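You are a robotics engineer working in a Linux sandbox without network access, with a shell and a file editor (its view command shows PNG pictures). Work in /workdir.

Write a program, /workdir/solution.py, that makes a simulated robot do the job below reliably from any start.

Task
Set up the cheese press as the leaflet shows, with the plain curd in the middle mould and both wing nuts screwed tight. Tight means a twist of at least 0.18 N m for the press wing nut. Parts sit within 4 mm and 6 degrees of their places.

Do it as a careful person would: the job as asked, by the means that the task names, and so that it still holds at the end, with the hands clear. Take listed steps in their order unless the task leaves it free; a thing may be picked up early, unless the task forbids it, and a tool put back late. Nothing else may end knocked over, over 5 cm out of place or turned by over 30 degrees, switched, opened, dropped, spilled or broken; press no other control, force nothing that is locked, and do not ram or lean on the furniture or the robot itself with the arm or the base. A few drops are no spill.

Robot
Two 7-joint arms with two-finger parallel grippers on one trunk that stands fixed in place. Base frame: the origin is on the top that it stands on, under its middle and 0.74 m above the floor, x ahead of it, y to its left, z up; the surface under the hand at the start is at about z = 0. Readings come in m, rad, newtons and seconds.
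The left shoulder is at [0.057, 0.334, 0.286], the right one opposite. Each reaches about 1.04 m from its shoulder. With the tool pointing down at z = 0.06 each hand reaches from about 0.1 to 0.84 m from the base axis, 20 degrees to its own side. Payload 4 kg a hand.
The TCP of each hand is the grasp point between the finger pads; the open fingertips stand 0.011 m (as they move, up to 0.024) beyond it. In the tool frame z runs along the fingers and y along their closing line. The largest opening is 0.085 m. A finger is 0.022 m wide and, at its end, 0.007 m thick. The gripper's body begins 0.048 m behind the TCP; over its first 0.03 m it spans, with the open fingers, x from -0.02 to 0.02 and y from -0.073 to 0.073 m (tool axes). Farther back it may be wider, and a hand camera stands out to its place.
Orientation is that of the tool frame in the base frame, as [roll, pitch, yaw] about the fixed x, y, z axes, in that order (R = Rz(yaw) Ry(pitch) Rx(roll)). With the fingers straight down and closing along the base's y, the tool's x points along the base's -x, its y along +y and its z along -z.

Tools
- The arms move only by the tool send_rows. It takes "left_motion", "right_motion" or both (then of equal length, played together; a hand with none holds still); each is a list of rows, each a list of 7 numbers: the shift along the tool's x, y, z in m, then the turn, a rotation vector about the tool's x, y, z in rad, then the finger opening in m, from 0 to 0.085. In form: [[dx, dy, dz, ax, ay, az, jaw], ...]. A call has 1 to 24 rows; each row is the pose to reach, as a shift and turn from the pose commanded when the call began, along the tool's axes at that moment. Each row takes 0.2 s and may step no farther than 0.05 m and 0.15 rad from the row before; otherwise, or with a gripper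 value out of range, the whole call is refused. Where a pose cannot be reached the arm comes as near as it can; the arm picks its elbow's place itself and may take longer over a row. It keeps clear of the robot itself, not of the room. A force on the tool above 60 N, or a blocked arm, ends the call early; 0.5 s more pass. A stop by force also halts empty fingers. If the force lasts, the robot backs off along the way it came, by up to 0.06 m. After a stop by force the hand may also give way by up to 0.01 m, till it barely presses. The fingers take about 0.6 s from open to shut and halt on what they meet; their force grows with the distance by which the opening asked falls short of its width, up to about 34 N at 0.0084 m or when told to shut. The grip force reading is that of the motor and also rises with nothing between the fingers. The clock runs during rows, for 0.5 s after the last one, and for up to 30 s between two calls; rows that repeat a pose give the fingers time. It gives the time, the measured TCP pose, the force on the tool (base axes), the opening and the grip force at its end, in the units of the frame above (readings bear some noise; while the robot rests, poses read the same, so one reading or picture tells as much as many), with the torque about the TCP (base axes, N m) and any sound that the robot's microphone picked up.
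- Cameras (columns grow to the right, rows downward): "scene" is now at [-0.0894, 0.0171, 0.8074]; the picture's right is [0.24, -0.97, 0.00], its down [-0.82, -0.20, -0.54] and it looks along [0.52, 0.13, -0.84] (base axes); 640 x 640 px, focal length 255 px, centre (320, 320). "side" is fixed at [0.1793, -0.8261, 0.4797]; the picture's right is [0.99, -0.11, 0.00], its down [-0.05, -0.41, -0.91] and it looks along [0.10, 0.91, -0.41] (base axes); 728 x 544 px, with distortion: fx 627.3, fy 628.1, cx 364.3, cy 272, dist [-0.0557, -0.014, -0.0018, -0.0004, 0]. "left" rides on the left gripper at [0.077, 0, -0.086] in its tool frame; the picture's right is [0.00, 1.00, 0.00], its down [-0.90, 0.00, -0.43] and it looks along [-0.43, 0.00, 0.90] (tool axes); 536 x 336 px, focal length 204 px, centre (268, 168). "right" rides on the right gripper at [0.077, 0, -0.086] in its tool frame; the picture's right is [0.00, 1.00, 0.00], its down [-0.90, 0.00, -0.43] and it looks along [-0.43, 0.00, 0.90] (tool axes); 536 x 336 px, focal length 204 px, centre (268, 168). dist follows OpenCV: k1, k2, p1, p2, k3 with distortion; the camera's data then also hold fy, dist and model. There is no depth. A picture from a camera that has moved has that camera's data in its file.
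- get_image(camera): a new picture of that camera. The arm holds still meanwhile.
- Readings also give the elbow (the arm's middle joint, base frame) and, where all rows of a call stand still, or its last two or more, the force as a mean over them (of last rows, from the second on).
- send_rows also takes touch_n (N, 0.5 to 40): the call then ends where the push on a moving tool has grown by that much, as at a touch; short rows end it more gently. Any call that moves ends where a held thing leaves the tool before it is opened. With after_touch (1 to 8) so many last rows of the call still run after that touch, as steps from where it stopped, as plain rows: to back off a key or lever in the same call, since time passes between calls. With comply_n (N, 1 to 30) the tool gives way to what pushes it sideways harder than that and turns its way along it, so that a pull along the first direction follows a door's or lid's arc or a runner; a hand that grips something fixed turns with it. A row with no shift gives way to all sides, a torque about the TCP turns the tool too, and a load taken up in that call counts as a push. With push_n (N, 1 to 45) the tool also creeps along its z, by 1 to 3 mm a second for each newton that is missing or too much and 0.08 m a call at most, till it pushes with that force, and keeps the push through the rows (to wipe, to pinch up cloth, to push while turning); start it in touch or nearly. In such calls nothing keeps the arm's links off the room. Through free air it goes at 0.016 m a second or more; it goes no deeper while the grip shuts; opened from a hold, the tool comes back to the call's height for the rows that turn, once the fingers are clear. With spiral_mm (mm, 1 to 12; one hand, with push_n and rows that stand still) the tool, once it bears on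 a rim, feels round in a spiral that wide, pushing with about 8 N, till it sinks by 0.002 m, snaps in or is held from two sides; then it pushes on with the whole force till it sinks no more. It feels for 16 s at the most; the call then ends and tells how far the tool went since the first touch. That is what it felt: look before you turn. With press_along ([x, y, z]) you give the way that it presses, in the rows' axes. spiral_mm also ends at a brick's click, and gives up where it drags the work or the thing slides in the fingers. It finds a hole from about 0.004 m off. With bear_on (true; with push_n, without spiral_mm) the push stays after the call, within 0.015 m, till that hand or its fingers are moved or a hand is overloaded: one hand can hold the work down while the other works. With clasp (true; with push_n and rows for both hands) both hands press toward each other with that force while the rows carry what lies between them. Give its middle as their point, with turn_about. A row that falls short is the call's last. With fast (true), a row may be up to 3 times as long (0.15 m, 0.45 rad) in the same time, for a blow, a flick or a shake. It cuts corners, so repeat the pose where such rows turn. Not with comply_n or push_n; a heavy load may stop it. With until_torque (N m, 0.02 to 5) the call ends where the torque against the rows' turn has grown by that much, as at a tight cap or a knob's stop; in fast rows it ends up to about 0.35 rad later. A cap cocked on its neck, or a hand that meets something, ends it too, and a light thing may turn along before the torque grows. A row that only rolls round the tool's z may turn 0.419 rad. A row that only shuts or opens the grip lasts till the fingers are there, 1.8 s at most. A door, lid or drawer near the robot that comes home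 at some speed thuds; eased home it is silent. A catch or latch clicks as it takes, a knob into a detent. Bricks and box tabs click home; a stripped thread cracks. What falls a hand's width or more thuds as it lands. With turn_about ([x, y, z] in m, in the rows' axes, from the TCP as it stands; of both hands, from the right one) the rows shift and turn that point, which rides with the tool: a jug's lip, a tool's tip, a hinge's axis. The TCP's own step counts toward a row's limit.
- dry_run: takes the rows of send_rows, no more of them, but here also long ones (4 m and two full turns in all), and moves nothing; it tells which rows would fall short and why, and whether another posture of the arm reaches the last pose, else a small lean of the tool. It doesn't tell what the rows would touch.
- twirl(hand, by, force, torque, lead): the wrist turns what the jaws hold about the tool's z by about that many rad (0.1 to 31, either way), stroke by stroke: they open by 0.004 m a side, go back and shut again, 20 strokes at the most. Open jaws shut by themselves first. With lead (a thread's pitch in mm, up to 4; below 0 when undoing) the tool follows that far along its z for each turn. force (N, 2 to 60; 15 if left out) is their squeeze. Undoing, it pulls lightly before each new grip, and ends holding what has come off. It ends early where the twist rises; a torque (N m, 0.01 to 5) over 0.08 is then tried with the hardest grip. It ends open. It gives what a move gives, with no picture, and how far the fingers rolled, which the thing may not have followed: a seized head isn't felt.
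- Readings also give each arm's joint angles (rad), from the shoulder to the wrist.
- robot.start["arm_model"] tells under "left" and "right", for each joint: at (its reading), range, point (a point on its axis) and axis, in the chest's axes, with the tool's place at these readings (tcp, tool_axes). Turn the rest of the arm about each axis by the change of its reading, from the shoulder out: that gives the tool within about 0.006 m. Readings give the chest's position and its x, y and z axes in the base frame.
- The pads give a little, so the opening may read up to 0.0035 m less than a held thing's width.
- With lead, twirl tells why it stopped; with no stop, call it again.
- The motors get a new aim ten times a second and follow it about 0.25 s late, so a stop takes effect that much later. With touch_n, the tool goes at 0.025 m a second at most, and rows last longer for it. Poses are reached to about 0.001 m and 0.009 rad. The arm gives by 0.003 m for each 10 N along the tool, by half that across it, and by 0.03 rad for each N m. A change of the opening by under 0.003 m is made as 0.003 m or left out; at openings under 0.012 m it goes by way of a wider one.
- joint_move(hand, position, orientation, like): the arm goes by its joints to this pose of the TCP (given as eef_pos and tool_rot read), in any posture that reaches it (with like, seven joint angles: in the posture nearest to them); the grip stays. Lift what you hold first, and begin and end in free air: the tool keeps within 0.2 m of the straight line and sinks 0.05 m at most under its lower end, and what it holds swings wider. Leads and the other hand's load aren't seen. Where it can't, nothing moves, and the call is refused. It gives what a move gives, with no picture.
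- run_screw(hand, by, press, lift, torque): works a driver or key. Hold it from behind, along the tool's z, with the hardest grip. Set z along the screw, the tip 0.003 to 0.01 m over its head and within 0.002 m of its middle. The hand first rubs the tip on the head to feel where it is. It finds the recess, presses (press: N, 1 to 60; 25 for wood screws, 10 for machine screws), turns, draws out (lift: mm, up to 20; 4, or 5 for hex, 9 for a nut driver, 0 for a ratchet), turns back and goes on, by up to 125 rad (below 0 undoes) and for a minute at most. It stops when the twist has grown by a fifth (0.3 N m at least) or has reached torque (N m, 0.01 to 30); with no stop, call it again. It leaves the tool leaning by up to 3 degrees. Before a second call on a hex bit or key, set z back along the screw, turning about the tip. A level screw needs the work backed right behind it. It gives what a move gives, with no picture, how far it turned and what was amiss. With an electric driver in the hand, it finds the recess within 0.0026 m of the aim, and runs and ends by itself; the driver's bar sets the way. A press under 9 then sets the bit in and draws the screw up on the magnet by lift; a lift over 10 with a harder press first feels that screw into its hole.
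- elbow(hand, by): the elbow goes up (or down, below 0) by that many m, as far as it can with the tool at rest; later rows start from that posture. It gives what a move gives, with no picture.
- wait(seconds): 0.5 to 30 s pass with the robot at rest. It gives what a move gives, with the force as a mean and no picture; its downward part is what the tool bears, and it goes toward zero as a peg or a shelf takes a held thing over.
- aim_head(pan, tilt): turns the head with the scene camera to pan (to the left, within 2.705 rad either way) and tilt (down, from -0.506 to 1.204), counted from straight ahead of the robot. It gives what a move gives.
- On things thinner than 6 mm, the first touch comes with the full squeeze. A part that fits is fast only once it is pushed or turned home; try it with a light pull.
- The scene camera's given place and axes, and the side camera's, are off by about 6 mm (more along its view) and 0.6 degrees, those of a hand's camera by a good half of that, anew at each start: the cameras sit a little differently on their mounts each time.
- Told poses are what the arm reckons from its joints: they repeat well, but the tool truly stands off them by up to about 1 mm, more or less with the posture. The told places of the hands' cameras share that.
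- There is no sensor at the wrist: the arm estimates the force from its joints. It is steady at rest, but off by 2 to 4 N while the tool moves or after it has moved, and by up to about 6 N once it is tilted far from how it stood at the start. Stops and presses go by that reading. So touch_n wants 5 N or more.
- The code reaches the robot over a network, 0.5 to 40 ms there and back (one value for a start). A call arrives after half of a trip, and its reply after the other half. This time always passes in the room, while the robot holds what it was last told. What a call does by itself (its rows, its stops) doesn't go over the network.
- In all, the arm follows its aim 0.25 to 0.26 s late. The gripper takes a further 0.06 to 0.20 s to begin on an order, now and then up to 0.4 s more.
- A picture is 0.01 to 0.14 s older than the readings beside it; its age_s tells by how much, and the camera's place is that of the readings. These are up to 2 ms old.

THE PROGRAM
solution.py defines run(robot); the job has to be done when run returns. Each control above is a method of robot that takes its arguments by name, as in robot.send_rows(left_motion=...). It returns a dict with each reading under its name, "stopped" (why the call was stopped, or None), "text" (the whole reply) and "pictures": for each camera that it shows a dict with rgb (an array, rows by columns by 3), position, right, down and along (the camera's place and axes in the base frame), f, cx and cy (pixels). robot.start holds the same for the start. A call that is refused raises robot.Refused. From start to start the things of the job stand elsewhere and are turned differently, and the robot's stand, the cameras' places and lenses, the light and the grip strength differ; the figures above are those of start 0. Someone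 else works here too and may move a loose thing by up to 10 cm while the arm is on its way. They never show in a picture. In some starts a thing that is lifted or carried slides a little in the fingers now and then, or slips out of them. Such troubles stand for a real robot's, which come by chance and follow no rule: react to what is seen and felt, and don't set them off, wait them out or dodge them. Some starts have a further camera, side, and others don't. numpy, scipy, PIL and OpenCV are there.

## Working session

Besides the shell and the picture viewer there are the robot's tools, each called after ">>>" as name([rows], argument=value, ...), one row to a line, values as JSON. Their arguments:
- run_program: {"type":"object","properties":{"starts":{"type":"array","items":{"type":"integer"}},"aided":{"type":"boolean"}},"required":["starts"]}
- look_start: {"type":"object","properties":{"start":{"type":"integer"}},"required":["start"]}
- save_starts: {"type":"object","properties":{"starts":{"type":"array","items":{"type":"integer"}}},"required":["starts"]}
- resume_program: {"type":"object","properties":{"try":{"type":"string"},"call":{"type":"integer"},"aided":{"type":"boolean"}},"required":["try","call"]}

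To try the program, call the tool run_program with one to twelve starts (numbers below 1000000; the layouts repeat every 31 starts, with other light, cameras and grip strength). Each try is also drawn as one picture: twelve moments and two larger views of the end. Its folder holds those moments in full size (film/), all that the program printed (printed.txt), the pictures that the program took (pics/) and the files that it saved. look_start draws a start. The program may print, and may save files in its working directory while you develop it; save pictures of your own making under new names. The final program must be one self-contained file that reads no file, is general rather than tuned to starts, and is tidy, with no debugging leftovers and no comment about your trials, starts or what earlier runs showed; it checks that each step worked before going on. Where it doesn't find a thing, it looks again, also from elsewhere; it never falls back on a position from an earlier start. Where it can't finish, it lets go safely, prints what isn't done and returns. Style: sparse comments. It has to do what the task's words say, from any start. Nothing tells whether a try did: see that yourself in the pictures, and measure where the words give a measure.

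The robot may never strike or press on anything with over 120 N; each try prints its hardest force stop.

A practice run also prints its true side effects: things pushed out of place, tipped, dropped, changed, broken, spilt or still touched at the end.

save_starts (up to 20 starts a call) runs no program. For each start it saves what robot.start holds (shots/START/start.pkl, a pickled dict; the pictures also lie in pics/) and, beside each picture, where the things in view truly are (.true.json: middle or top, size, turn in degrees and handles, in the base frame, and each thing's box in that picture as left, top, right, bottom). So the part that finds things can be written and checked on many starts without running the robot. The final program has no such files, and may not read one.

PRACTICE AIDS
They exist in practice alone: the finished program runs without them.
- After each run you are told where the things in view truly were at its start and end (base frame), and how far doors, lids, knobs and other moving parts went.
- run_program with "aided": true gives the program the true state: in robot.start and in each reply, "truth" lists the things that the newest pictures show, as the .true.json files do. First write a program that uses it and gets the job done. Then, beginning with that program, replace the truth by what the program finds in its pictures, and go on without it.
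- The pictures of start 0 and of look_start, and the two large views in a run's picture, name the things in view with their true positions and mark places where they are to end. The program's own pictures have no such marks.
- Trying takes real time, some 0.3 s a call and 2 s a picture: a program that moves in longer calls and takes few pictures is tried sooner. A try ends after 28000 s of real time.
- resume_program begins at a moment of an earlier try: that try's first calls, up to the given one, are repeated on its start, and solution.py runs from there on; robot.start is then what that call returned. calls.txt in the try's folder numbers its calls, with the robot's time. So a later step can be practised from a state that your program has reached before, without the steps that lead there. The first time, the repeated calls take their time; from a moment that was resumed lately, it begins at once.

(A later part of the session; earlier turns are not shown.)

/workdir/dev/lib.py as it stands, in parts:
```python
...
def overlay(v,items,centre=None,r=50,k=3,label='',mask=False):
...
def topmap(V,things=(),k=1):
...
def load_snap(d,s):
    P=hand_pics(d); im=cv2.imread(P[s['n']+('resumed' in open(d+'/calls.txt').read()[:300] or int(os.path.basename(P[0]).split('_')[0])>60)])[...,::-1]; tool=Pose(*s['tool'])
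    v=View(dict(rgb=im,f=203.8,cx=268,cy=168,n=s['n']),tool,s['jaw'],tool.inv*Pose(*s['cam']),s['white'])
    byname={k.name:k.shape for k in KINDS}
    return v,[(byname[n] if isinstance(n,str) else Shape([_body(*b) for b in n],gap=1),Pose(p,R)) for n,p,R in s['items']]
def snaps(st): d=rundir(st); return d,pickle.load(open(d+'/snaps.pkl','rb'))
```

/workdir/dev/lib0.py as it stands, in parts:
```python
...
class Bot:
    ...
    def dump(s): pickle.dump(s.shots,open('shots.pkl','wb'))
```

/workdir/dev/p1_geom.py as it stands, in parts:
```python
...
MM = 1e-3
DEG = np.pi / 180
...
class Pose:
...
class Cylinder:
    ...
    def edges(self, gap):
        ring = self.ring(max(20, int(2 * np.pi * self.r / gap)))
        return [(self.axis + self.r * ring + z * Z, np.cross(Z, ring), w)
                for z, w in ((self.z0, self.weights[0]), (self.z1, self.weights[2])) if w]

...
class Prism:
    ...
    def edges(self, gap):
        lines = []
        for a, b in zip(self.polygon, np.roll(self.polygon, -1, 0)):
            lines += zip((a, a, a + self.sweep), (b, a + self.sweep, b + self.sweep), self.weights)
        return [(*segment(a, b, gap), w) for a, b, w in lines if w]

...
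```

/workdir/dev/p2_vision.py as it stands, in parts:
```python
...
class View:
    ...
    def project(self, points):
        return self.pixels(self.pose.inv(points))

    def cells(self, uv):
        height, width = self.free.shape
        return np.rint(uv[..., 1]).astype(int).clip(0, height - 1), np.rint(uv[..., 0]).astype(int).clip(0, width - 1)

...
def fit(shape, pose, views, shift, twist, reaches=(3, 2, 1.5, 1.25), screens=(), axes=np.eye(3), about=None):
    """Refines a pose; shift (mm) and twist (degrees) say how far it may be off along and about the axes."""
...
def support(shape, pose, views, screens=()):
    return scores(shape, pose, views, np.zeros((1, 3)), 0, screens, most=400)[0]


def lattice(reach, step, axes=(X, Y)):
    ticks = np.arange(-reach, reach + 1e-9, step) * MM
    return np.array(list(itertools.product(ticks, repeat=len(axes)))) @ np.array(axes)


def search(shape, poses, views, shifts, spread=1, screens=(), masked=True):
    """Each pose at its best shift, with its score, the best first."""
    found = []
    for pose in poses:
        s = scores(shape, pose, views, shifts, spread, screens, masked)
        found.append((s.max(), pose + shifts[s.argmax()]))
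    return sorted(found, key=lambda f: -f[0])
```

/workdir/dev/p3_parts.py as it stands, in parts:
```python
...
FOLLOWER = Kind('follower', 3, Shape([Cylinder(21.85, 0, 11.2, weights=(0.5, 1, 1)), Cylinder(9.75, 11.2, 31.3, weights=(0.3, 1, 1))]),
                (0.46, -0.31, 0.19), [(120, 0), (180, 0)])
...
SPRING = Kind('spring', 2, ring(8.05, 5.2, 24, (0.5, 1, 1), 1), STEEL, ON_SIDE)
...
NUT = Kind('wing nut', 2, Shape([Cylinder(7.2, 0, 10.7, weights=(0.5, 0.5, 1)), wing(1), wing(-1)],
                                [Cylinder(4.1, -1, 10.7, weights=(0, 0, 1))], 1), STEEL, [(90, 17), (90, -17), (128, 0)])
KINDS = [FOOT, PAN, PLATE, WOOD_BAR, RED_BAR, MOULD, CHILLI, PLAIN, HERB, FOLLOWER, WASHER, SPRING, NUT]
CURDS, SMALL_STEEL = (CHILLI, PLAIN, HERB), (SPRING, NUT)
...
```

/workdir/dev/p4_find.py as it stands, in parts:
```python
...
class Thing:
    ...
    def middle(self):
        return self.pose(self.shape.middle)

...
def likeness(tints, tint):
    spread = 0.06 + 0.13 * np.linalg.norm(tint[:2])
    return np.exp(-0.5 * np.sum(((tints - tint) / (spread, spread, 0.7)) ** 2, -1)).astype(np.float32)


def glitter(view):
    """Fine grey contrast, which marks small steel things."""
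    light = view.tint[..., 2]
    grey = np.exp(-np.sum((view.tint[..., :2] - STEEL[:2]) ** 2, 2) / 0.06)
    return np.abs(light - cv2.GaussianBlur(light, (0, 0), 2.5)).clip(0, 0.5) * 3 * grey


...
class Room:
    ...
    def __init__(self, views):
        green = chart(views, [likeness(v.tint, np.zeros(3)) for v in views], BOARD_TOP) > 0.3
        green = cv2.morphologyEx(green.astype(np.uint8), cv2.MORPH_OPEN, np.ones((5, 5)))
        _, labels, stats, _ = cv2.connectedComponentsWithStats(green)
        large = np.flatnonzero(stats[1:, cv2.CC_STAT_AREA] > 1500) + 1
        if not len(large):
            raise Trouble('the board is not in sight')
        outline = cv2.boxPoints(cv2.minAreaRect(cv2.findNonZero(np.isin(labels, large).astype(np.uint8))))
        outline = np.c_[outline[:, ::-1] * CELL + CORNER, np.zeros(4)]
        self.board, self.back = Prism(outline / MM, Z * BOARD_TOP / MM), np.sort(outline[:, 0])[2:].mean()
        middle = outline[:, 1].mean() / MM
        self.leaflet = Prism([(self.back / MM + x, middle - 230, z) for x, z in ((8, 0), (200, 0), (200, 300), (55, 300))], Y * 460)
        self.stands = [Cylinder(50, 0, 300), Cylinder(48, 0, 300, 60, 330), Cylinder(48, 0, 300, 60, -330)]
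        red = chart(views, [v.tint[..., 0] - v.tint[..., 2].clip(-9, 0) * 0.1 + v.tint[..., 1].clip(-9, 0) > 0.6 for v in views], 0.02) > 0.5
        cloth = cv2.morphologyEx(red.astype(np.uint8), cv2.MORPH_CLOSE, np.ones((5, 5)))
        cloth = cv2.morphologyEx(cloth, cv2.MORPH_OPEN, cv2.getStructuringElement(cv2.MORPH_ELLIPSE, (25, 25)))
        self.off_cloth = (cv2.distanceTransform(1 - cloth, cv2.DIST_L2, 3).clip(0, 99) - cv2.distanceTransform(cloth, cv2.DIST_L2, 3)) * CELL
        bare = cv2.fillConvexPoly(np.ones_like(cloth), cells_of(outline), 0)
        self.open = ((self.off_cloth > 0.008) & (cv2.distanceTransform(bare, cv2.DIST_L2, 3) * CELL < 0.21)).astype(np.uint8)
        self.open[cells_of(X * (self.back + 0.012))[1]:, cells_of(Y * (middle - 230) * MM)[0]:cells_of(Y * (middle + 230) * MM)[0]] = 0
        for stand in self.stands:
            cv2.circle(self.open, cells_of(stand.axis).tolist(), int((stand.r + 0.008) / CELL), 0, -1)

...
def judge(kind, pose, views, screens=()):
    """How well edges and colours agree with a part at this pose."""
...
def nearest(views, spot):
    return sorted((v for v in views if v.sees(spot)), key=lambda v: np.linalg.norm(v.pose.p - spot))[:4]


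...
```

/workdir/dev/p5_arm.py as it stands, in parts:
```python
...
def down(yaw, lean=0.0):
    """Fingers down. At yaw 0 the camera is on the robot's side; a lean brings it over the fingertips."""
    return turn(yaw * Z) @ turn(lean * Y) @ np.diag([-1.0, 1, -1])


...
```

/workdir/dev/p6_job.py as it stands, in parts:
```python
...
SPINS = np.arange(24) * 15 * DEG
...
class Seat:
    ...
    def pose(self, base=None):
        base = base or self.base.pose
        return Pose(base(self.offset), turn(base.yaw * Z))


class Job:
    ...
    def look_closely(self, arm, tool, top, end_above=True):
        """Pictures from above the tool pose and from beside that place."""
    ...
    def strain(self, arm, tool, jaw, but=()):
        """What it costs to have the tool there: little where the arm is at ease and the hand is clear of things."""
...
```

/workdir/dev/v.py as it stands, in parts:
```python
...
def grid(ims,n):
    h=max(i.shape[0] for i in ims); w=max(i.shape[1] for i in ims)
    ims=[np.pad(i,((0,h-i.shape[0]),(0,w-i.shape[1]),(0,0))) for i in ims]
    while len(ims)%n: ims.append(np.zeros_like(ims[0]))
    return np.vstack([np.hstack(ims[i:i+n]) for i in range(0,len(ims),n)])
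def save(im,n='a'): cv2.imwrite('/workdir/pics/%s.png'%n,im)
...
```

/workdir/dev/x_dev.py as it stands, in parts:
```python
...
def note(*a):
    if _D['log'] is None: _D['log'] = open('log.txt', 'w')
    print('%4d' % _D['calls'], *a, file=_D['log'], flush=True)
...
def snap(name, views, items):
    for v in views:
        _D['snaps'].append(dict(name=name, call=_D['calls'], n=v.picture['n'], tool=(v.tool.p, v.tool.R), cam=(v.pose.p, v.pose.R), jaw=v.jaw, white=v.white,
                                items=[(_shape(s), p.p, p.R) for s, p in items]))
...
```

```bash
cd /workdir; cat > /tmp/e.py <<'EOF'
from dev.ed import ed
f='p4_find.py'
ed(f,"((8, 0), (200, 0), (200, 300), (55, 300))], Y * 460)","((8, 0), (200, 0), (200, 280), (140, 280))], Y * 460)")
EOF
./py /tmp/e.py; cat > dev/x_survey2.py <<'EOF'

def _assemble(self):
    pickle.dump(self.arms[0].robot.start.get('truth'), open('truth.pkl', 'wb'))
    todo = [t for t in self.loose if t.kind in (SPRING, NUT, FOLLOWER) or t.pose.tilt > 3 * DEG or t.score < 0.6]
    opts = []
    for t in todo:
        c = [(self.strain(a, Pose(t.middle + Z * 0.05, down(y, l * DEG)), 0.03, [t]) + l / 50, a, Pose(t.middle + Z * 0.02, down(y, l * DEG))) for a in self.arms for y in SPINS[::2] for l in (0, 20)]
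        cost, a, tool = min(c, key=lambda c: c[0])
        if cost < 25: opts.append((a.name, t.middle[1], a, tool, t))
    for _, _, a, tool, t in sorted(opts, key=lambda o: o[:2]):
        try:
            views = self.look_closely(a, tool, t.pose(t.shape.corners)[:, 2].max())
            snap('close %.2f' % t.score, views, [(t.shape, t.pose)])
        except Trouble as e:
            note('TROUBLE', e)
Job.assemble = _assemble
EOF
./mk dev/x_dev.py dev/x_survey2.py
```

```text
1586 solution.py
```

>>> run_program(starts=[310,311,314,315,317,319,321,322,323,324,325,326], aided=true)

```text
start 310: the program ran to its end; ended at 187 s after 107 calls; force stops 0; side effects: none; picture: runs/024_start310/film.png
truly, at the start (base frame, m): cheese press foot middle [0.38, 0.1, 0.088], turned -90.0 degrees; whey pan middle [0.495, 0.375, 0.014], turned -90.0 degrees; draining plate middle [0.365, 0.468, 0.016], turned 106.0 degrees; cheese mould middle [0.434, -0.1, 0.03], turned 43.0 degrees; chilli curd middle [0.415, -0.195, 0.021], turned -90.0 degrees; cheese follower middle [0.335, -0.11, 0.024], turned -90.0 degrees; cheese mould middle [0.495, -0.195, 0.03], turned -90.0 degrees; plain curd middle [0.407, -0.338, 0.018], turned -106.0 degrees; cheese follower middle [0.18, -0.035, 0.016], turned -32.0 degrees; cheese mould middle [0.488, -0.29, 0.03], turned -17.0 degrees; herb curd middle [0.498, 0.06, 0.021], turned -129.0 degrees; cheese follower middle [0.318, -0.272, 0.024], turned 141.0 degrees; wooden press bar middle [0.181, 0.334, 0.007], turned 80.0 degrees; red press bar middle [0.252, 0.37, 0.022], turned -90.0 degrees; press spring middle [0.209, 0.032, 0.012], turned 117.0 degrees; brass press washer middle [0.255, -0.096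, 0.017], turned -90.0 degrees
truly, at the end (base frame, m): cheese press foot middle [0.38, 0.1, 0.088], turned -90.0 degrees; whey pan middle [0.495, 0.375, 0.014], turned -90.0 degrees; draining plate middle [0.365, 0.468, 0.016], turned 106.0 degrees; cheese mould middle [0.434, -0.1, 0.03], turned 43.0 degrees; chilli curd middle [0.415, -0.195, 0.021], turned -90.0 degrees; cheese follower middle [0.335, -0.11, 0.024], turned -90.0 degrees; cheese mould middle [0.495, -0.195, 0.03], turned -90.0 degrees; plain curd middle [0.407, -0.338, 0.018], turned -106.0 degrees; cheese follower middle [0.18, -0.035, 0.016], turned -32.0 degrees; cheese mould middle [0.488, -0.29, 0.03], turned -17.0 degrees; herb curd middle [0.498, 0.06, 0.021], turned -129.0 degrees; cheese follower middle [0.318, -0.272, 0.024], turned 141.0 degrees; wooden press bar middle [0.181, 0.334, 0.007], turned 80.0 degrees; red press bar middle [0.252, 0.37, 0.022], turned -90.0 degrees; press spring middle [0.209, 0.032, 0.012], turned 117.0 degrees; brass press washer middle [0.255, -0.096, 0.017], turned -90.0 degrees

start 311: the program ran to its end; ended at 266 s after 124 calls; force stops 0; side effects: none; picture: runs/024_start311/film.png
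truly, at the start (base frame, m): cheese press foot middle [0.38, 0.0, 0.088], turned -90.0 degrees; whey pan middle [0.495, 0.275, 0.014], turned -90.0 degrees; draining plate middle [0.415, 0.271, 0.016], turned 92.0 degrees; cheese mould middle [0.489, -0.186, 0.03], turned 59.0 degrees; chilli curd middle [0.399, -0.267, 0.021], turned -2.0 degrees; cheese follower middle [0.335, -0.21, 0.024], turned -90.0 degrees; cheese mould middle [0.495, -0.295, 0.03], turned -90.0 degrees; plain curd middle [0.406, -0.435, 0.019], turned 93.0 degrees; cheese follower middle [0.146, -0.198, 0.016], turned 41.0 degrees; cheese mould middle [0.495, -0.38, 0.03], turned -90.0 degrees; herb curd middle [0.415, -0.21, 0.021], turned -90.0 degrees; cheese follower middle [0.31, -0.29, 0.024], turned -156.0 degrees; wooden press bar middle [0.312, 0.27, 0.025], turned -90.0 degrees; red press bar middle [0.252, 0.27, 0.022], turned -90.0 degrees; press spring middle [0.161, 0.002, 0.012], turned 82.0 degrees; brass press washer middle [0.255, -0.196, 0.017], turned -90.0 degrees
truly, at the end (base frame, m): cheese press foot middle [0.38, 0.0, 0.088], turned -90.0 degrees; whey pan middle [0.495, 0.275, 0.014], turned -90.0 degrees; draining plate middle [0.415, 0.271, 0.016], turned 92.0 degrees; cheese mould middle [0.489, -0.186, 0.03], turned 59.0 degrees; chilli curd middle [0.399, -0.267, 0.021], turned -2.0 degrees; cheese follower middle [0.335, -0.21, 0.024], turned -90.0 degrees; cheese mould middle [0.495, -0.295, 0.03], turned -90.0 degrees; plain curd middle [0.406, -0.435, 0.019], turned 93.0 degrees; cheese follower middle [0.146, -0.198, 0.016], turned 41.0 degrees; cheese mould middle [0.495, -0.38, 0.03], turned -90.0 degrees; herb curd middle [0.415, -0.21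, 0.021], turned -90.0 degrees; cheese follower middle [0.31, -0.29, 0.024], turned -156.0 degrees; wooden press bar middle [0.312, 0.27, 0.025], turned -90.0 degrees; red press bar middle [0.252, 0.27, 0.022], turned -90.0 degrees; press spring middle [0.161, 0.002, 0.012], turned 82.0 degrees; brass press washer middle [0.255, -0.196, 0.017], turned -90.0 degrees

start 314: the program ran to its end; ended at 244 s after 118 calls; force stops 0; side effects: none; picture: runs/024_start314/film.png
truly, at the start (base frame, m): cheese press foot middle [0.38, 0.0, 0.088], turned -90.0 degrees; whey pan middle [0.495, 0.275, 0.014], turned -90.0 degrees; draining plate middle [0.391, 0.269, 0.016], turned 103.0 degrees; cheese mould middle [0.495, -0.21, 0.03], turned -90.0 degrees; chilli curd middle [0.415, -0.295, 0.021], turned -90.0 degrees; cheese follower middle [0.335, -0.21, 0.024], turned -90.0 degrees; cheese mould middle [0.495, -0.295, 0.03], turned -90.0 degrees; plain curd middle [0.415, -0.38, 0.021], turned -90.0 degrees; cheese follower middle [0.116, -0.169, 0.016], turned -62.0 degrees; cheese mould middle [0.495, -0.38, 0.03], turned -90.0 degrees; herb curd middle [0.415, -0.21, 0.021], turned -90.0 degrees; cheese follower middle [0.316, -0.41, 0.024], turned -65.0 degrees; wooden press bar middle [0.194, 0.253, 0.011], turned -96.0 degrees; red press bar middle [0.252, 0.27, 0.022], turned -90.0 degrees; press spring middle [0.204, 0.034, 0.012], turned -5.0 degrees; brass press washer middle [0.255, -0.196, 0.017], turned -90.0 degrees
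truly, at the end (base frame, m): cheese press foot middle [0.38, 0.0, 0.088], turned -90.0 degrees; whey pan middle [0.495, 0.275, 0.014], turned -90.0 degrees; draining plate middle [0.391, 0.269, 0.016], turned 103.0 degrees; cheese mould middle [0.495, -0.21, 0.03], turned -90.0 degrees; chilli curd middle [0.415, -0.295, 0.021], turned -90.0 degrees; cheese follower middle [0.335, -0.21, 0.024], turned -90.0 degrees; cheese mould middle [0.495, -0.295, 0.03], turned -90.0 degrees; plain curd middle [0.415, -0.38, 0.021], turned -90.0 degrees; cheese follower middle [0.116, -0.169, 0.016], turned -62.0 degrees; cheese mould middle [0.495, -0.38, 0.03], turned -90.0 degrees; herb curd middle [0.415, -0.21, 0.021], turned -90.0 degrees; cheese follower middle [0.316, -0.41, 0.024], turned -65.0 degrees; wooden press bar middle [0.194, 0.253, 0.011], turned -96.0 degrees; red press bar middle [0.252, 0.27, 0.022], turned -90.0 degrees; press spring middle [0.204, 0.034, 0.012], turned -5.0 degrees; brass press washer middle [0.255, -0.196, 0.017], turned -90.0 degrees

start 315: the program ran to its end; ended at 273 s after 135 calls; force stops 0; side effects: none; picture: runs/024_start315/film.png
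truly, at the start (base frame, m): cheese press foot middle [0.38, 0.0, 0.088], turned -90.0 degrees; whey pan middle [0.495, 0.275, 0.014], turned -90.0 degrees; draining plate middle [0.405, 0.29, 0.016], turned -90.0 degrees; cheese mould middle [0.494, -0.191, 0.03], turned 139.0 degrees; chilli curd middle [0.403, -0.324, 0.021], turned -136.0 degrees; cheese follower middle [0.479, -0.09, 0.024], turned 76.0 degrees; cheese mould middle [0.495, -0.295, 0.03], turned -90.0 degrees; plain curd middle [0.419, -0.435, 0.019], turned 99.0 degrees; cheese follower middle [0.317, -0.236, 0.024], turned 83.0 degrees; cheese mould middle [0.54, -0.437, 0.026], turned 118.0 degrees; herb curd middle [0.415, -0.21, 0.021], turned -90.0 degrees; cheese follower middle [0.332, -0.437, 0.022], turned -33.0 degrees; wooden press bar middle [0.312, 0.329, 0.023], turned 89.0 degrees; red press bar middle [0.252, 0.27, 0.022], turned -90.0 degrees; press spring middle [0.192, -0.036, 0.012], turned -95.0 degrees; brass press washer middle [0.255, -0.196, 0.017], turned -90.0 degrees
truly, at the end (base frame, m): cheese press foot middle [0.38, 0.0, 0.088], turned -90.0 degrees; whey pan middle [0.495, 0.275, 0.014], turned -90.0 degrees; draining plate middle [0.405, 0.29, 0.016], turned -90.0 degrees; cheese mould middle [0.494, -0.191, 0.03], turned 139.0 degrees; chilli curd middle [0.403, -0.324, 0.021], turned -136.0 degrees; cheese follower middle [0.479, -0.09, 0.024], turned 76.0 degrees; cheese mould middle [0.495, -0.295, 0.03], turned -90.0 degrees; plain curd middle [0.419, -0.435, 0.019], turned 99.0 degrees; cheese follower middle [0.317, -0.236, 0.024], turned 83.0 degrees; cheese mould middle [0.523, -0.51, 0.022], turned 98.0 degrees; herb curd middle [0.415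, -0.21, 0.021], turned -90.0 degrees; cheese follower middle [0.332, -0.437, 0.022], turned -33.0 degrees; wooden press bar middle [0.312, 0.329, 0.023], turned 89.0 degrees; red press bar middle [0.252, 0.27, 0.022], turned -90.0 degrees; press spring middle [0.192, -0.036, 0.012], turned -95.0 degrees; brass press washer middle [0.255, -0.196, 0.017], turned -90.0 degrees

start 317: the program ran to its end; ended at 244 s after 120 calls; force stops 0; side effects: none; picture: runs/024_start317/film.png
truly, at the start (base frame, m): cheese press foot middle [0.38, 0.0, 0.088], turned -90.0 degrees; whey pan middle [0.494, 0.343, 0.014], turned 91.0 degrees; draining plate middle [0.405, 0.29, 0.016], turned -90.0 degrees; cheese mould middle [0.485, -0.154, 0.03], turned 112.0 degrees; chilli curd middle [0.423, -0.279, 0.021], turned 7.0 degrees; cheese follower middle [0.335, -0.21, 0.024], turned -90.0 degrees; cheese mould middle [0.511, -0.263, 0.03], turned -142.0 degrees; plain curd middle [0.311, -0.439, 0.018], turned -120.0 degrees; cheese follower middle [0.341, -0.338, 0.024], turned 176.0 degrees; cheese mould middle [0.532, -0.347, 0.03], turned 1.0 degrees; herb curd middle [0.415, -0.21, 0.021], turned -90.0 degrees; cheese follower middle [0.128, -0.138, 0.016], turned 10.0 degrees; wooden press bar middle [0.196, 0.25, 0.007], turned -87.0 degrees; red press bar middle [0.252, 0.27, 0.022], turned -90.0 degrees; press spring middle [0.202, 0.009, 0.012], turned 72.0 degrees; brass press washer middle [0.255, -0.196, 0.017], turned -90.0 degrees
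truly, at the end (base frame, m): cheese press foot middle [0.38, 0.0, 0.088], turned -90.0 degrees; whey pan middle [0.494, 0.343, 0.014], turned 91.0 degrees; draining plate middle [0.405, 0.29, 0.016], turned -90.0 degrees; cheese mould middle [0.485, -0.154, 0.03], turned 112.0 degrees; chilli curd middle [0.423, -0.279, 0.021], turned 7.0 degrees; cheese follower middle [0.335, -0.21, 0.024], turned -90.0 degrees; cheese mould middle [0.511, -0.263, 0.03], turned -142.0 degrees; plain curd middle [0.311, -0.439, 0.018], turned -120.0 degrees; cheese follower middle [0.341, -0.338, 0.024], turned 176.0 degrees; cheese mould middle [0.532, -0.347, 0.03], turned 1.0 degrees; herb curd middle [0.415, -0.21, 0.021], turned -90.0 degrees; cheese follower middle [0.128, -0.138, 0.016], turned 10.0 degrees; wooden press bar middle [0.196, 0.25, 0.007], turned -87.0 degrees; red press bar middle [0.252, 0.27, 0.022], turned -90.0 degrees; press spring middle [0.202, 0.009, 0.012], turned 72.0 degrees; brass press washer middle [0.255, -0.196, 0.017], turned -90.0 degrees

start 319: the program ran to its end; ended at 221 s after 110 calls; force stops 0; side effects: none; picture: runs/024_start319/film.png
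truly, at the start (base frame, m): cheese press foot middle [0.38, 0.0, 0.088], turned -90.0 degrees; whey pan middle [0.495, 0.275, 0.014], turned -90.0 degrees; draining plate middle [0.405, 0.29, 0.016], turned -90.0 degrees; cheese mould middle [0.494, -0.174, 0.03], turned -166.0 degrees; chilli curd middle [0.415, -0.295, 0.021], turned -90.0 degrees; cheese follower middle [0.335, -0.21, 0.024], turned -90.0 degrees; cheese mould middle [0.495, -0.295, 0.03], turned -90.0 degrees; plain curd middle [0.424, -0.403, 0.021], turned 150.0 degrees; cheese follower middle [0.35, -0.273, 0.024], turned -13.0 degrees; cheese mould middle [0.495, -0.38, 0.03], turned -90.0 degrees; herb curd middle [0.415, -0.21, 0.021], turned -90.0 degrees; cheese follower middle [0.319, -0.378, 0.024], turned 25.0 degrees; wooden press bar middle [0.312, 0.27, 0.025], turned -90.0 degrees; red press bar middle [0.252, 0.27, 0.022], turned -90.0 degrees; press spring middle [0.232, -0.03, 0.02], turned 147.0 degrees; brass press washer middle [0.255, -0.196, 0.017], turned -90.0 degrees
truly, at the end (base frame, m): cheese press foot middle [0.38, 0.0, 0.088], turned -90.0 degrees; whey pan middle [0.495, 0.275, 0.014], turned -90.0 degrees; draining plate middle [0.405, 0.29, 0.016], turned -90.0 degrees; cheese mould middle [0.494, -0.174, 0.03], turned -166.0 degrees; chilli curd middle [0.415, -0.295, 0.021], turned -90.0 degrees; cheese follower middle [0.335, -0.21, 0.024], turned -90.0 degrees; cheese mould middle [0.495, -0.295, 0.03], turned -90.0 degrees; plain curd middle [0.424, -0.403, 0.021], turned 150.0 degrees; cheese follower middle [0.35, -0.273, 0.024], turned -13.0 degrees; cheese mould middle [0.495, -0.38, 0.03], turned -90.0 degrees; herb curd middle [0.415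, -0.21, 0.021], turned -90.0 degrees; cheese follower middle [0.319, -0.378, 0.024], turned 25.0 degrees; wooden press bar middle [0.312, 0.27, 0.025], turned -90.0 degrees; red press bar middle [0.252, 0.27, 0.022], turned -90.0 degrees; press spring middle [0.232, -0.03, 0.02], turned 147.0 degrees; brass press washer middle [0.255, -0.196, 0.017], turned -90.0 degrees

start 321: the program ran to its end; ended at 250 s after 121 calls; force stops 0; side effects: none; picture: runs/024_start321/film.png
truly, at the start (base frame, m): cheese press foot middle [0.38, 0.0, 0.088], turned -90.0 degrees; whey pan middle [0.495, 0.275, 0.014], turned -90.0 degrees; draining plate middle [0.405, 0.29, 0.016], turned -90.0 degrees; cheese mould middle [0.495, -0.21, 0.03], turned -90.0 degrees; chilli curd middle [0.415, -0.295, 0.021], turned -90.0 degrees; cheese follower middle [0.491, -0.108, 0.024], turned -31.0 degrees; cheese mould middle [0.514, -0.3, 0.03], turned 86.0 degrees; plain curd middle [0.415, -0.38, 0.021], turned -90.0 degrees; cheese follower middle [0.164, -0.13, 0.016], turned 119.0 degrees; cheese mould middle [0.495, -0.38, 0.03], turned -90.0 degrees; herb curd middle [0.415, -0.21, 0.021], turned -90.0 degrees; cheese follower middle [0.33, -0.239, 0.024], turned 149.0 degrees; wooden press bar middle [0.312, 0.27, 0.025], turned -90.0 degrees; red press bar middle [0.252, 0.27, 0.022], turned -90.0 degrees; press spring middle [0.205, 0.012, 0.012], turned 85.0 degrees; brass press washer middle [0.255, -0.196, 0.017], turned -90.0 degrees
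truly, at the end (base frame, m): cheese press foot middle [0.38, 0.0, 0.088], turned -90.0 degrees; whey pan middle [0.495, 0.275, 0.014], turned -90.0 degrees; draining plate middle [0.405, 0.29, 0.016], turned -90.0 degrees; cheese mould middle [0.495, -0.21, 0.03], turned -90.0 degrees; chilli curd middle [0.415, -0.295, 0.021], turned -90.0 degrees; cheese follower middle [0.491, -0.108, 0.024], turned -31.0 degrees; cheese mould middle [0.514, -0.3, 0.03], turned 86.0 degrees; plain curd middle [0.415, -0.38, 0.021], turned -90.0 degrees; cheese follower middle [0.164, -0.13, 0.016], turned 119.0 degrees; cheese mould middle [0.495, -0.38, 0.03], turned -90.0 degrees; herb curd middle [0.415, -0.21, 0.021], turned -90.0 degrees; cheese follower middle [0.307, -0.312, 0.024], turned 142.0 degrees; wooden press bar middle [0.312, 0.27, 0.025], turned -90.0 degrees; red press bar middle [0.252, 0.27, 0.022], turned -90.0 degrees; press spring middle [0.205, 0.012, 0.012], turned 85.0 degrees; brass press washer middle [0.255, -0.196, 0.017], turned -90.0 degrees

start 322: the program ran to its end; ended at 196 s after 97 calls; force stops 0; side effects: none; picture: runs/024_start322/film.png
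truly, at the start (base frame, m): cheese press foot middle [0.33, 0.0, 0.088], turned -90.0 degrees; whey pan middle [0.445, 0.275, 0.014], turned -90.0 degrees; draining plate middle [0.355, 0.29, 0.016], turned -90.0 degrees; cheese mould middle [0.445, -0.21, 0.03], turned -90.0 degrees; chilli curd middle [0.365, -0.295, 0.021], turned -90.0 degrees; cheese follower middle [0.31, -0.197, 0.024], turned 176.0 degrees; cheese mould middle [0.464, -0.302, 0.03], turned -103.0 degrees; plain curd middle [0.365, -0.38, 0.021], turned -90.0 degrees; cheese follower middle [0.003, -0.098, 0.016], turned 118.0 degrees; cheese mould middle [0.452, -0.403, 0.03], turned -62.0 degrees; herb curd middle [0.375, -0.194, 0.021], turned -119.0 degrees; cheese follower middle [0.294, -0.333, 0.024], turned -52.0 degrees; wooden press bar middle [0.262, 0.27, 0.025], turned -90.0 degrees; red press bar middle [0.202, 0.27, 0.022], turned -90.0 degrees; press spring middle [0.196, 0.021, 0.02], turned -85.0 degrees; brass press washer middle [0.205, -0.196, 0.017], turned -90.0 degrees
truly, at the end (base frame, m): cheese press foot middle [0.33, 0.0, 0.088], turned -90.0 degrees; whey pan middle [0.445, 0.275, 0.014], turned -90.0 degrees; draining plate middle [0.355, 0.29, 0.016], turned -90.0 degrees; cheese mould middle [0.445, -0.21, 0.03], turned -90.0 degrees; chilli curd middle [0.365, -0.295, 0.021], turned -90.0 degrees; cheese follower middle [0.31, -0.197, 0.024], turned 176.0 degrees; cheese mould middle [0.464, -0.302, 0.03], turned -103.0 degrees; plain curd middle [0.365, -0.38, 0.021], turned -90.0 degrees; cheese follower middle [0.003, -0.098, 0.016], turned 118.0 degrees; cheese mould middle [0.452, -0.403, 0.03], turned -62.0 degrees; herb curd middle [0.375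, -0.194, 0.021], turned -119.0 degrees; cheese follower middle [0.294, -0.333, 0.024], turned -52.0 degrees; wooden press bar middle [0.262, 0.27, 0.025], turned -90.0 degrees; red press bar middle [0.202, 0.27, 0.022], turned -90.0 degrees; press spring middle [0.196, 0.021, 0.02], turned -85.0 degrees; brass press washer middle [0.205, -0.196, 0.017], turned -90.0 degrees

start 323: the program ran to its end; ended at 231 s after 120 calls; force stops 0; side effects: none; picture: runs/024_start323/film.png
truly, at the start (base frame, m): cheese press foot middle [0.38, 0.0, 0.088], turned -90.0 degrees; whey pan middle [0.495, 0.275, 0.014], turned -90.0 degrees; draining plate middle [0.402, 0.361, 0.016], turned 96.0 degrees; cheese mould middle [0.495, -0.21, 0.03], turned -90.0 degrees; chilli curd middle [0.428, -0.281, 0.021], turned -103.0 degrees; cheese follower middle [0.503, -0.054, 0.024], turned 81.0 degrees; cheese mould middle [0.495, -0.295, 0.03], turned -90.0 degrees; plain curd middle [0.406, -0.4, 0.021], turned 36.0 degrees; cheese follower middle [0.33, -0.282, 0.024], turned 135.0 degrees; cheese mould middle [0.5, -0.438, 0.028], turned -4.0 degrees; herb curd middle [0.387, -0.211, 0.021], turned -100.0 degrees; cheese follower middle [0.335, -0.38, 0.024], turned -90.0 degrees; wooden press bar middle [0.312, 0.27, 0.025], turned -90.0 degrees; red press bar middle [0.252, 0.27, 0.022], turned -90.0 degrees; press spring middle [0.231, 0.079, 0.02], turned 142.0 degrees; brass press washer middle [0.255, -0.196, 0.017], turned -90.0 degrees
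truly, at the end (base frame, m): cheese press foot middle [0.38, 0.0, 0.088], turned -90.0 degrees; whey pan middle [0.495, 0.275, 0.014], turned -90.0 degrees; draining plate middle [0.402, 0.361, 0.016], turned 96.0 degrees; cheese mould middle [0.495, -0.21, 0.03], turned -90.0 degrees; chilli curd middle [0.428, -0.281, 0.021], turned -103.0 degrees; cheese follower middle [0.503, -0.054, 0.024], turned 81.0 degrees; cheese mould middle [0.495, -0.295, 0.03], turned -90.0 degrees; plain curd middle [0.406, -0.4, 0.021], turned 36.0 degrees; cheese follower middle [0.33, -0.282, 0.024], turned 135.0 degrees; cheese mould middle [0.5, -0.438, 0.028], turned -4.0 degrees; herb curd middle [0.387, -0.211, 0.021], turned -100.0 degrees; cheese follower middle [0.335, -0.38, 0.024], turned -90.0 degrees; wooden press bar middle [0.312, 0.27, 0.025], turned -90.0 degrees; red press bar middle [0.252, 0.27, 0.022], turned -90.0 degrees; press spring middle [0.231, 0.079, 0.02], turned 142.0 degrees; brass press washer middle [0.255, -0.196, 0.017], turned -90.0 degrees

start 324: the program ran to its end; ended at 234 s after 117 calls; force stops 0; side effects: none; picture: runs/024_start324/film.png
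truly, at the start (base frame, m): cheese press foot middle [0.38, 0.0, 0.088], turned -90.0 degrees; whey pan middle [0.495, 0.275, 0.014], turned -90.0 degrees; draining plate middle [0.405, 0.29, 0.016], turned -90.0 degrees; cheese mould middle [0.495, -0.21, 0.03], turned -90.0 degrees; chilli curd middle [0.415, -0.295, 0.021], turned -90.0 degrees; cheese follower middle [0.335, -0.21, 0.024], turned -90.0 degrees; cheese mould middle [0.495, -0.295, 0.03], turned -90.0 degrees; plain curd middle [0.408, -0.406, 0.021], turned 7.0 degrees; cheese follower middle [0.335, -0.295, 0.024], turned -90.0 degrees; cheese mould middle [0.507, -0.447, 0.026], turned 50.0 degrees; herb curd middle [0.415, -0.21, 0.021], turned -90.0 degrees; cheese follower middle [0.284, -0.114, 0.024], turned 115.0 degrees; wooden press bar middle [0.312, 0.27, 0.025], turned -90.0 degrees; red press bar middle [0.252, 0.27, 0.022], turned -90.0 degrees; press spring middle [0.23, -0.09, 0.02], turned -179.0 degrees; brass press washer middle [0.255, -0.196, 0.017], turned -90.0 degrees
truly, at the end (base frame, m): cheese press foot middle [0.38, 0.0, 0.088], turned -90.0 degrees; whey pan middle [0.495, 0.275, 0.014], turned -90.0 degrees; draining plate middle [0.405, 0.29, 0.016], turned -90.0 degrees; cheese mould middle [0.495, -0.21, 0.03], turned -90.0 degrees; chilli curd middle [0.415, -0.295, 0.021], turned -90.0 degrees; cheese follower middle [0.335, -0.21, 0.024], turned -90.0 degrees; cheese mould middle [0.495, -0.295, 0.03], turned -90.0 degrees; plain curd middle [0.408, -0.406, 0.021], turned 7.0 degrees; cheese follower middle [0.335, -0.295, 0.024], turned -90.0 degrees; cheese mould middle [0.507, -0.447, 0.026], turned 50.0 degrees; herb curd middle [0.415, -0.21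, 0.021], turned -90.0 degrees; cheese follower middle [0.284, -0.114, 0.024], turned 115.0 degrees; wooden press bar middle [0.312, 0.27, 0.025], turned -90.0 degrees; red press bar middle [0.252, 0.27, 0.022], turned -90.0 degrees; press spring middle [0.23, -0.09, 0.02], turned -179.0 degrees; brass press washer middle [0.255, -0.196, 0.017], turned -90.0 degrees

start 325: the program ran to its end; ended at 209 s after 105 calls; force stops 0; side effects: none; picture: runs/024_start325/film.png
truly, at the start (base frame, m): cheese press foot middle [0.38, 0.05, 0.088], turned -90.0 degrees; whey pan middle [0.495, 0.325, 0.014], turned -90.0 degrees; draining plate middle [0.405, 0.34, 0.016], turned -90.0 degrees; cheese mould middle [0.495, -0.16, 0.03], turned -90.0 degrees; chilli curd middle [0.407, -0.233, 0.021], turned 44.0 degrees; cheese follower middle [0.335, -0.16, 0.024], turned -90.0 degrees; cheese mould middle [0.495, -0.245, 0.03], turned -90.0 degrees; plain curd middle [0.401, -0.309, 0.021], turned -121.0 degrees; cheese follower middle [0.171, -0.125, 0.016], turned 99.0 degrees; cheese mould middle [0.476, -0.319, 0.03], turned 70.0 degrees; herb curd middle [0.477, 0.015, 0.021], turned 73.0 degrees; cheese follower middle [0.334, -0.233, 0.024], turned 136.0 degrees; wooden press bar middle [0.302, 0.375, 0.023], turned 92.0 degrees; red press bar middle [0.252, 0.32, 0.022], turned -90.0 degrees; press spring middle [0.202, 0.088, 0.012], turned 30.0 degrees; brass press washer middle [0.255, -0.146, 0.017], turned -90.0 degrees
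truly, at the end (base frame, m): cheese press foot middle [0.38, 0.05, 0.088], turned -90.0 degrees; whey pan middle [0.495, 0.325, 0.014], turned -90.0 degrees; draining plate middle [0.405, 0.34, 0.016], turned -90.0 degrees; cheese mould middle [0.495, -0.16, 0.03], turned -90.0 degrees; chilli curd middle [0.407, -0.233, 0.021], turned 44.0 degrees; cheese follower middle [0.335, -0.16, 0.024], turned -90.0 degrees; cheese mould middle [0.495, -0.245, 0.03], turned -90.0 degrees; plain curd middle [0.401, -0.309, 0.021], turned -121.0 degrees; cheese follower middle [0.171, -0.125, 0.016], turned 99.0 degrees; cheese mould middle [0.476, -0.319, 0.03], turned 70.0 degrees; herb curd middle [0.477, 0.015, 0.021], turned 73.0 degrees; cheese follower middle [0.333, -0.297, 0.024], turned 137.0 degrees; wooden press bar middle [0.302, 0.375, 0.023], turned 92.0 degrees; red press bar middle [0.252, 0.32, 0.022], turned -90.0 degrees; press spring middle [0.202, 0.088, 0.012], turned 30.0 degrees; brass press washer middle [0.255, -0.146, 0.017], turned -90.0 degrees

start 326: the program ran to its end; ended at 207 s after 99 calls; force stops 0; side effects: none; picture: runs/024_start326/film.png
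truly, at the start (base frame, m): cheese press foot middle [0.38, 0.0, 0.088], turned -90.0 degrees; whey pan middle [0.496, 0.373, 0.014], turned -89.0 degrees; draining plate middle [0.405, 0.29, 0.016], turned -90.0 degrees; cheese mould middle [0.493, -0.155, 0.03], turned 81.0 degrees; chilli curd middle [0.415, -0.295, 0.021], turned -90.0 degrees; cheese follower middle [0.335, -0.21, 0.024], turned -90.0 degrees; cheese mould middle [0.495, -0.295, 0.03], turned -90.0 degrees; plain curd middle [0.403, -0.384, 0.021], turned -8.0 degrees; cheese follower middle [0.323, -0.335, 0.024], turned 176.0 degrees; cheese mould middle [0.495, -0.38, 0.03], turned -90.0 degrees; herb curd middle [0.415, -0.21, 0.021], turned -90.0 degrees; cheese follower middle [0.308, -0.409, 0.024], turned -34.0 degrees; wooden press bar middle [0.312, 0.27, 0.025], turned -90.0 degrees; red press bar middle [0.252, 0.27, 0.022], turned -90.0 degrees; press spring middle [0.178, 0.054, 0.012], turned 11.0 degrees; brass press washer middle [0.255, -0.196, 0.017], turned -90.0 degrees
truly, at the end (base frame, m): cheese press foot middle [0.38, 0.0, 0.088], turned -90.0 degrees; whey pan middle [0.496, 0.373, 0.014], turned -89.0 degrees; draining plate middle [0.405, 0.29, 0.016], turned -90.0 degrees; cheese mould middle [0.493, -0.155, 0.03], turned 81.0 degrees; chilli curd middle [0.415, -0.295, 0.021], turned -90.0 degrees; cheese follower middle [0.335, -0.21, 0.024], turned -90.0 degrees; cheese mould middle [0.495, -0.295, 0.03], turned -90.0 degrees; plain curd middle [0.403, -0.384, 0.021], turned -8.0 degrees; cheese follower middle [0.323, -0.335, 0.024], turned 176.0 degrees; cheese mould middle [0.495, -0.38, 0.03], turned -90.0 degrees; herb curd middle [0.415, -0.21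, 0.021], turned -90.0 degrees; cheese follower middle [0.308, -0.409, 0.024], turned -34.0 degrees; wooden press bar middle [0.312, 0.27, 0.025], turned -90.0 degrees; red press bar middle [0.252, 0.27, 0.022], turned -90.0 degrees; press spring middle [0.161, 0.116, 0.012], turned 10.0 degrees; brass press washer middle [0.255, -0.196, 0.017], turned -90.0 degrees
```

```bash
cd /workdir; cat > dev/bench0.py <<'EOF'
from dev.job0 import *
B=[]
for d in sorted(glob.glob('runs/024_start*')):
    S=[s for s in pickle.load(open(d+'/snaps.pkl','rb')) if s['name'].startswith('close')]
    for a,b in zip(S[::2],S[1::2]):
        (v,items),(w,_)=load_snap(d,a),load_snap(d,b)
        B.append(dict(run=d[-3:],kind=a['items'][0][0],pose=items[0][1],score=float(a['name'][6:]),views=[v,w]))
if __name__=='__main__':
    small=[b for b in B if b['kind'] in ('spring','wing nut')]
    ims=[overlay(b['views'][1],[],b['pose']((0,0,0.01)),30,2,'%d %s%.0f %.2f'%(i,b['kind'][0],b['pose'].tilt/DEG,b['score'])) for i,b in enumerate(small)]
    save(grid(ims,12)); print(len(small),[(i,b['run']) for i,b in enumerate(small) if i==0 or small[i-1]['run']!=b['run']])
EOF
./py dev/bench0.py; grep -ac "TROUBLE\|short" runs/024*/log.txt | grep -v ":0"
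```

```text
55 [(0, '310'), (6, '311'), (11, '314'), (16, '315'), (21, '317'), (25, '319'), (29, '321'), (33, '322'), (38, '323'), (43, '324'), (47, '325'), (51, '326')]
runs/024_start311/log.txt:2
runs/024_start326/log.txt:4
```

View /workdir/pics/a.png

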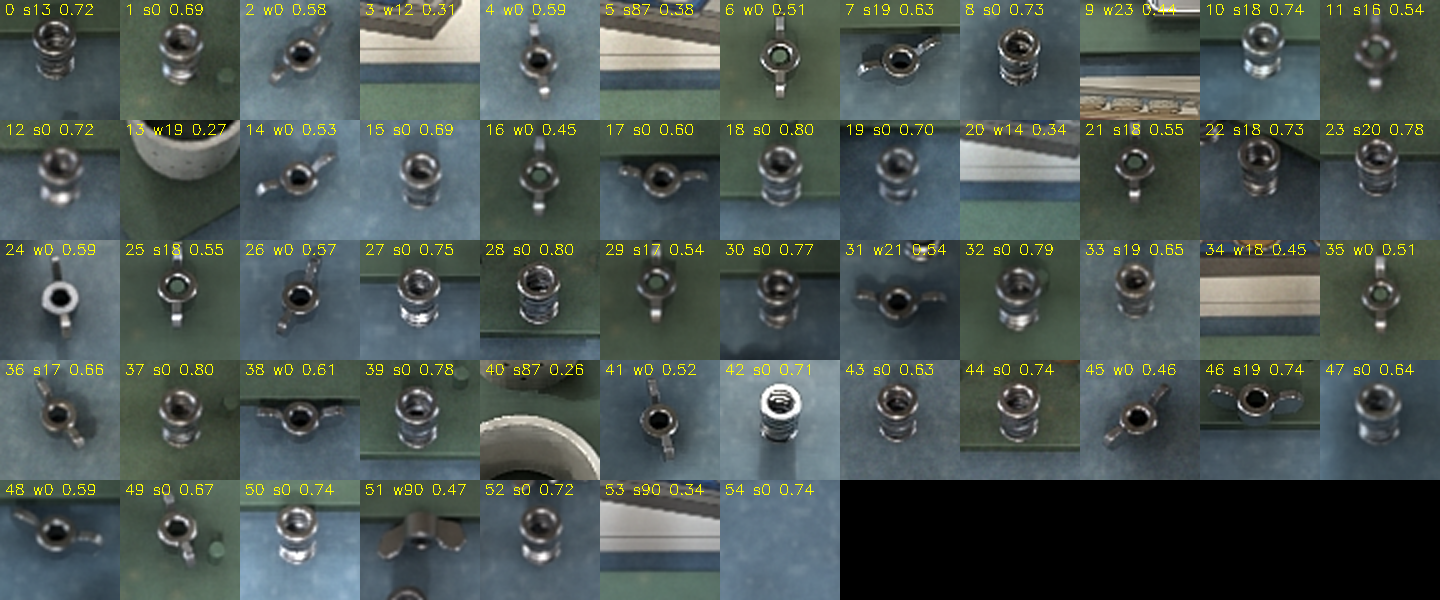

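```bash
cd /workdir; cat > dev/bench1.py <<'EOF'
from dev.bench0 import *
import multiprocessing as mp
NUTS={2,4,6,7,11,14,16,17,21,24,25,26,29,31,35,36,38,41,45,46,48,49,51}; FALSE={3,5,9,13,20,34,40,53,54}
small=[b for b in B if b['kind'] in ('spring','wing nut')]
for i,b in enumerate(small): b['label']='wing nut' if i in NUTS else 'none' if i in FALSE else 'spring'
for b in B:
    b.setdefault('label',b['kind'])
by={k.name:k for k in KINDS}
def survey(run,cache={}):
    if run not in cache:
        d=glob.glob('runs/024_start'+run)[0]; cache.clear()
        cache[run]=[load_snap(d,s)[0] for s in pickle.load(open(d+'/snaps.pkl','rb')) if s['name']=='survey']
    return cache[run]
def hyps(kind,place,yaw,views,reach=9):
    shape, spot = kind.shape, np.r_[place[:2], max(0.02, place[2])]
    views=nearest(views,spot); out=[]
    step = np.linalg.norm(views[0].pose.p - spot) / views[0].f * 1.6 / MM
    shifts = np.vstack([lattice(reach, step) + z * MM * Z for z in np.array([0, 4, 8, 13, 18])])
    G=[glitter(v) for v in views]
    for name,(turns, twist) in dict(stand=(standing, 0.3), lean=(leaning, 6), lie=(lying, 6)).items():
        poses = [Pose(np.r_[(place - R @ shape.middle)[:2], -(shape.corners @ R.T)[:, 2].min()], R) for R in turns(kind, yaw)]
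        for _, pose in search(shape, poses, views, shifts, 1)[:2]:
            pose = fit(shape, pose, views, 3, (twist, twist, 6), (2, 1.5, 1.25))
            mass=sum(v.edges(shape,v.pose.inv*pose)[3].sum() for v in views)
            P=pose(shape.core); g=np.mean([gl[v.cells(v.project(P))].mean() for v,gl in zip(views,G)])
            tints=np.vstack([v.tint[v.cells(v.project(P))] for v in views])
            out.append(dict(kind=kind.name,how=name,tilt=pose.tilt/DEG,low=pose(shape.corners)[:,2].min()/MM,p=pose(shape.middle),sup=support(shape,pose,views),mass=mass,glit=g,col=likeness(tints,kind.tint).mean(),judge=judge(kind,pose,views)))
    return out
def work(i):
    b=B[i]; k=by[b['kind']]; kinds=SMALL_STEEL if k in SMALL_STEEL else (k,); m=b['pose'](k.shape.middle)
    return dict(i=i,run=b['run'],label=b['label'],close=[h for k in kinds for h in hyps(k,m,b['pose'].yaw,b['views'],10)],far=[h for k in kinds for h in hyps(k,m,b['pose'].yaw,survey(b['run']))])
if __name__=='__main__':
    with mp.Pool(2) as p: R=p.map(work,range(len(B)),chunksize=10)
    pickle.dump(R,open('/tmp/hyps.pkl','wb'))
EOF
time OMP_NUM_THREADS=1 ./py dev/bench1.py; cat > /tmp/a.py <<'EOF'
import pickle,numpy as np
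R=pickle.load(open('/tmp/hyps.pkl','rb'))
prior=dict(stand=1.1,lean=1,lie=1)
def rules():
    yield 'judge',lambda h:h['judge']*prior[h['how']]
    for c in (0,0.2,0.3):
        for e in (0.3,0.6,1):
            yield 'c%.1f e%.1f'%(c,e),lambda h,c=c,e=e:(h['sup']-c)*h['mass']**e*prior[h['how']]*h['judge']/h['sup']
for name,f in rules():
    o=[]
    for w in ('close','far'):
        S=[r for r in R if r['label'] in('spring','wing nut')]; best=[max(r[w],key=f) for r in S]
        F=[max(r[w],key=f) for r in R if r['label']=='follower']
        o.append('%s kind wrong %d lean %d lie %d | fol lean %d lie %d'%(w,sum(b['kind']!=r['label'] for b,r in zip(best,S)),sum(b['how']=='lean' for b in best),sum(b['how']=='lie' for b in best),sum(b['how']=='lean' for b in F),sum(b['how']=='lie' for b in F)))
    print(name,*o,sep='   ')
f=lambda h:(h['sup']-.2)*h['mass']**.6*prior[h['how']]*h['judge']/h['sup']
for w in ('close','far'):
  for lab in ('spring','wing nut','none'):
    b=[max(r[w],key=f) for r in R if r['label']==lab]
    print(w,lab,*['%s %s'%(k,np.percentile([h[k] for h in b],[0,10,50,100]).round(2)) for k in ('judge','glit','col')])
EOF
python /tmp/a.py
```

```text
judge   close kind wrong 1 lean 1 lie 1 | fol lean 0 lie 9   far kind wrong 15 lean 19 lie 1 | fol lean 1 lie 4
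c0.0 e0.3   close kind wrong 0 lean 0 lie 1 | fol lean 0 lie 1   far kind wrong 9 lean 11 lie 1 | fol lean 1 lie 0
c0.0 e0.6   close kind wrong 0 lean 0 lie 1 | fol lean 0 lie 1   far kind wrong 0 lean 0 lie 1 | fol lean 1 lie 0
c0.0 e1.0   close kind wrong 0 lean 1 lie 1 | fol lean 0 lie 1   far kind wrong 1 lean 1 lie 1 | fol lean 1 lie 0
c0.2 e0.3   close kind wrong 0 lean 4 lie 1 | fol lean 0 lie 2   far kind wrong 11 lean 20 lie 1 | fol lean 1 lie 0
c0.2 e0.6   close kind wrong 0 lean 3 lie 1 | fol lean 0 lie 1   far kind wrong 7 lean 13 lie 1 | fol lean 1 lie 0
c0.2 e1.0   close kind wrong 0 lean 4 lie 1 | fol lean 0 lie 1   far kind wrong 0 lean 4 lie 1 | fol lean 1 lie 0
c0.3 e0.3   close kind wrong 1 lean 7 lie 1 | fol lean 0 lie 3   far kind wrong 12 lean 24 lie 1 | fol lean 1 lie 0
c0.3 e0.6   close kind wrong 1 lean 5 lie 1 | fol lean 0 lie 1   far kind wrong 10 lean 20 lie 1 | fol lean 1 lie 0
c0.3 e1.0   close kind wrong 0 lean 6 lie 1 | fol lean 0 lie 1   far kind wrong 7 lean 14 lie 1 | fol lean 1 lie 0
close spring judge [0.48 0.52 0.55 0.63] glit [0.41 0.45 0.48 0.58] col [0.47 0.55 0.63 0.74]
close wing nut judge [0.34 0.39 0.45 0.54] glit [0.34 0.45 0.52 0.73] col [0.44 0.5  0.57 0.68]
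close none judge [0.2  0.27 0.38 0.53] glit [0.12 0.16 0.23 0.33] col [0.27 0.43 0.53 0.69]
far spring judge [0.59 0.63 0.66 0.8 ] glit [0.41 0.54 0.69 0.92] col [0.59 0.64 0.68 0.81]
far wing nut judge [0.41 0.47 0.53 0.73] glit [0.4  0.45 0.67 0.97] col [0.52 0.55 0.67 0.85]
far none judge [0.28 0.3  0.37 0.67] glit [0.26 0.29 0.35 0.62] col [0.32 0.41 0.53 0.7 ]
real	1m21.914s
user	2m33.552s
sys	0m1.805s
```

```bash
cd /workdir; cat > /tmp/a.py <<'EOF'
from dev.job0 import *
d,S=snaps('023_start25'); V=[load_snap(d,s)[0] for s in S if s['name']=='survey' and s['call']==1047]
im=topmap(V,(),2); save(im[100:700,200:1400]); pickle.dump([(v.picture,v.tool.p,v.tool.R,v.pose.p,v.pose.R,v.white) for v in V],open('/tmp/v25.pkl','wb'))
EOF
./py /tmp/a.py
```

```text
(no output)
```

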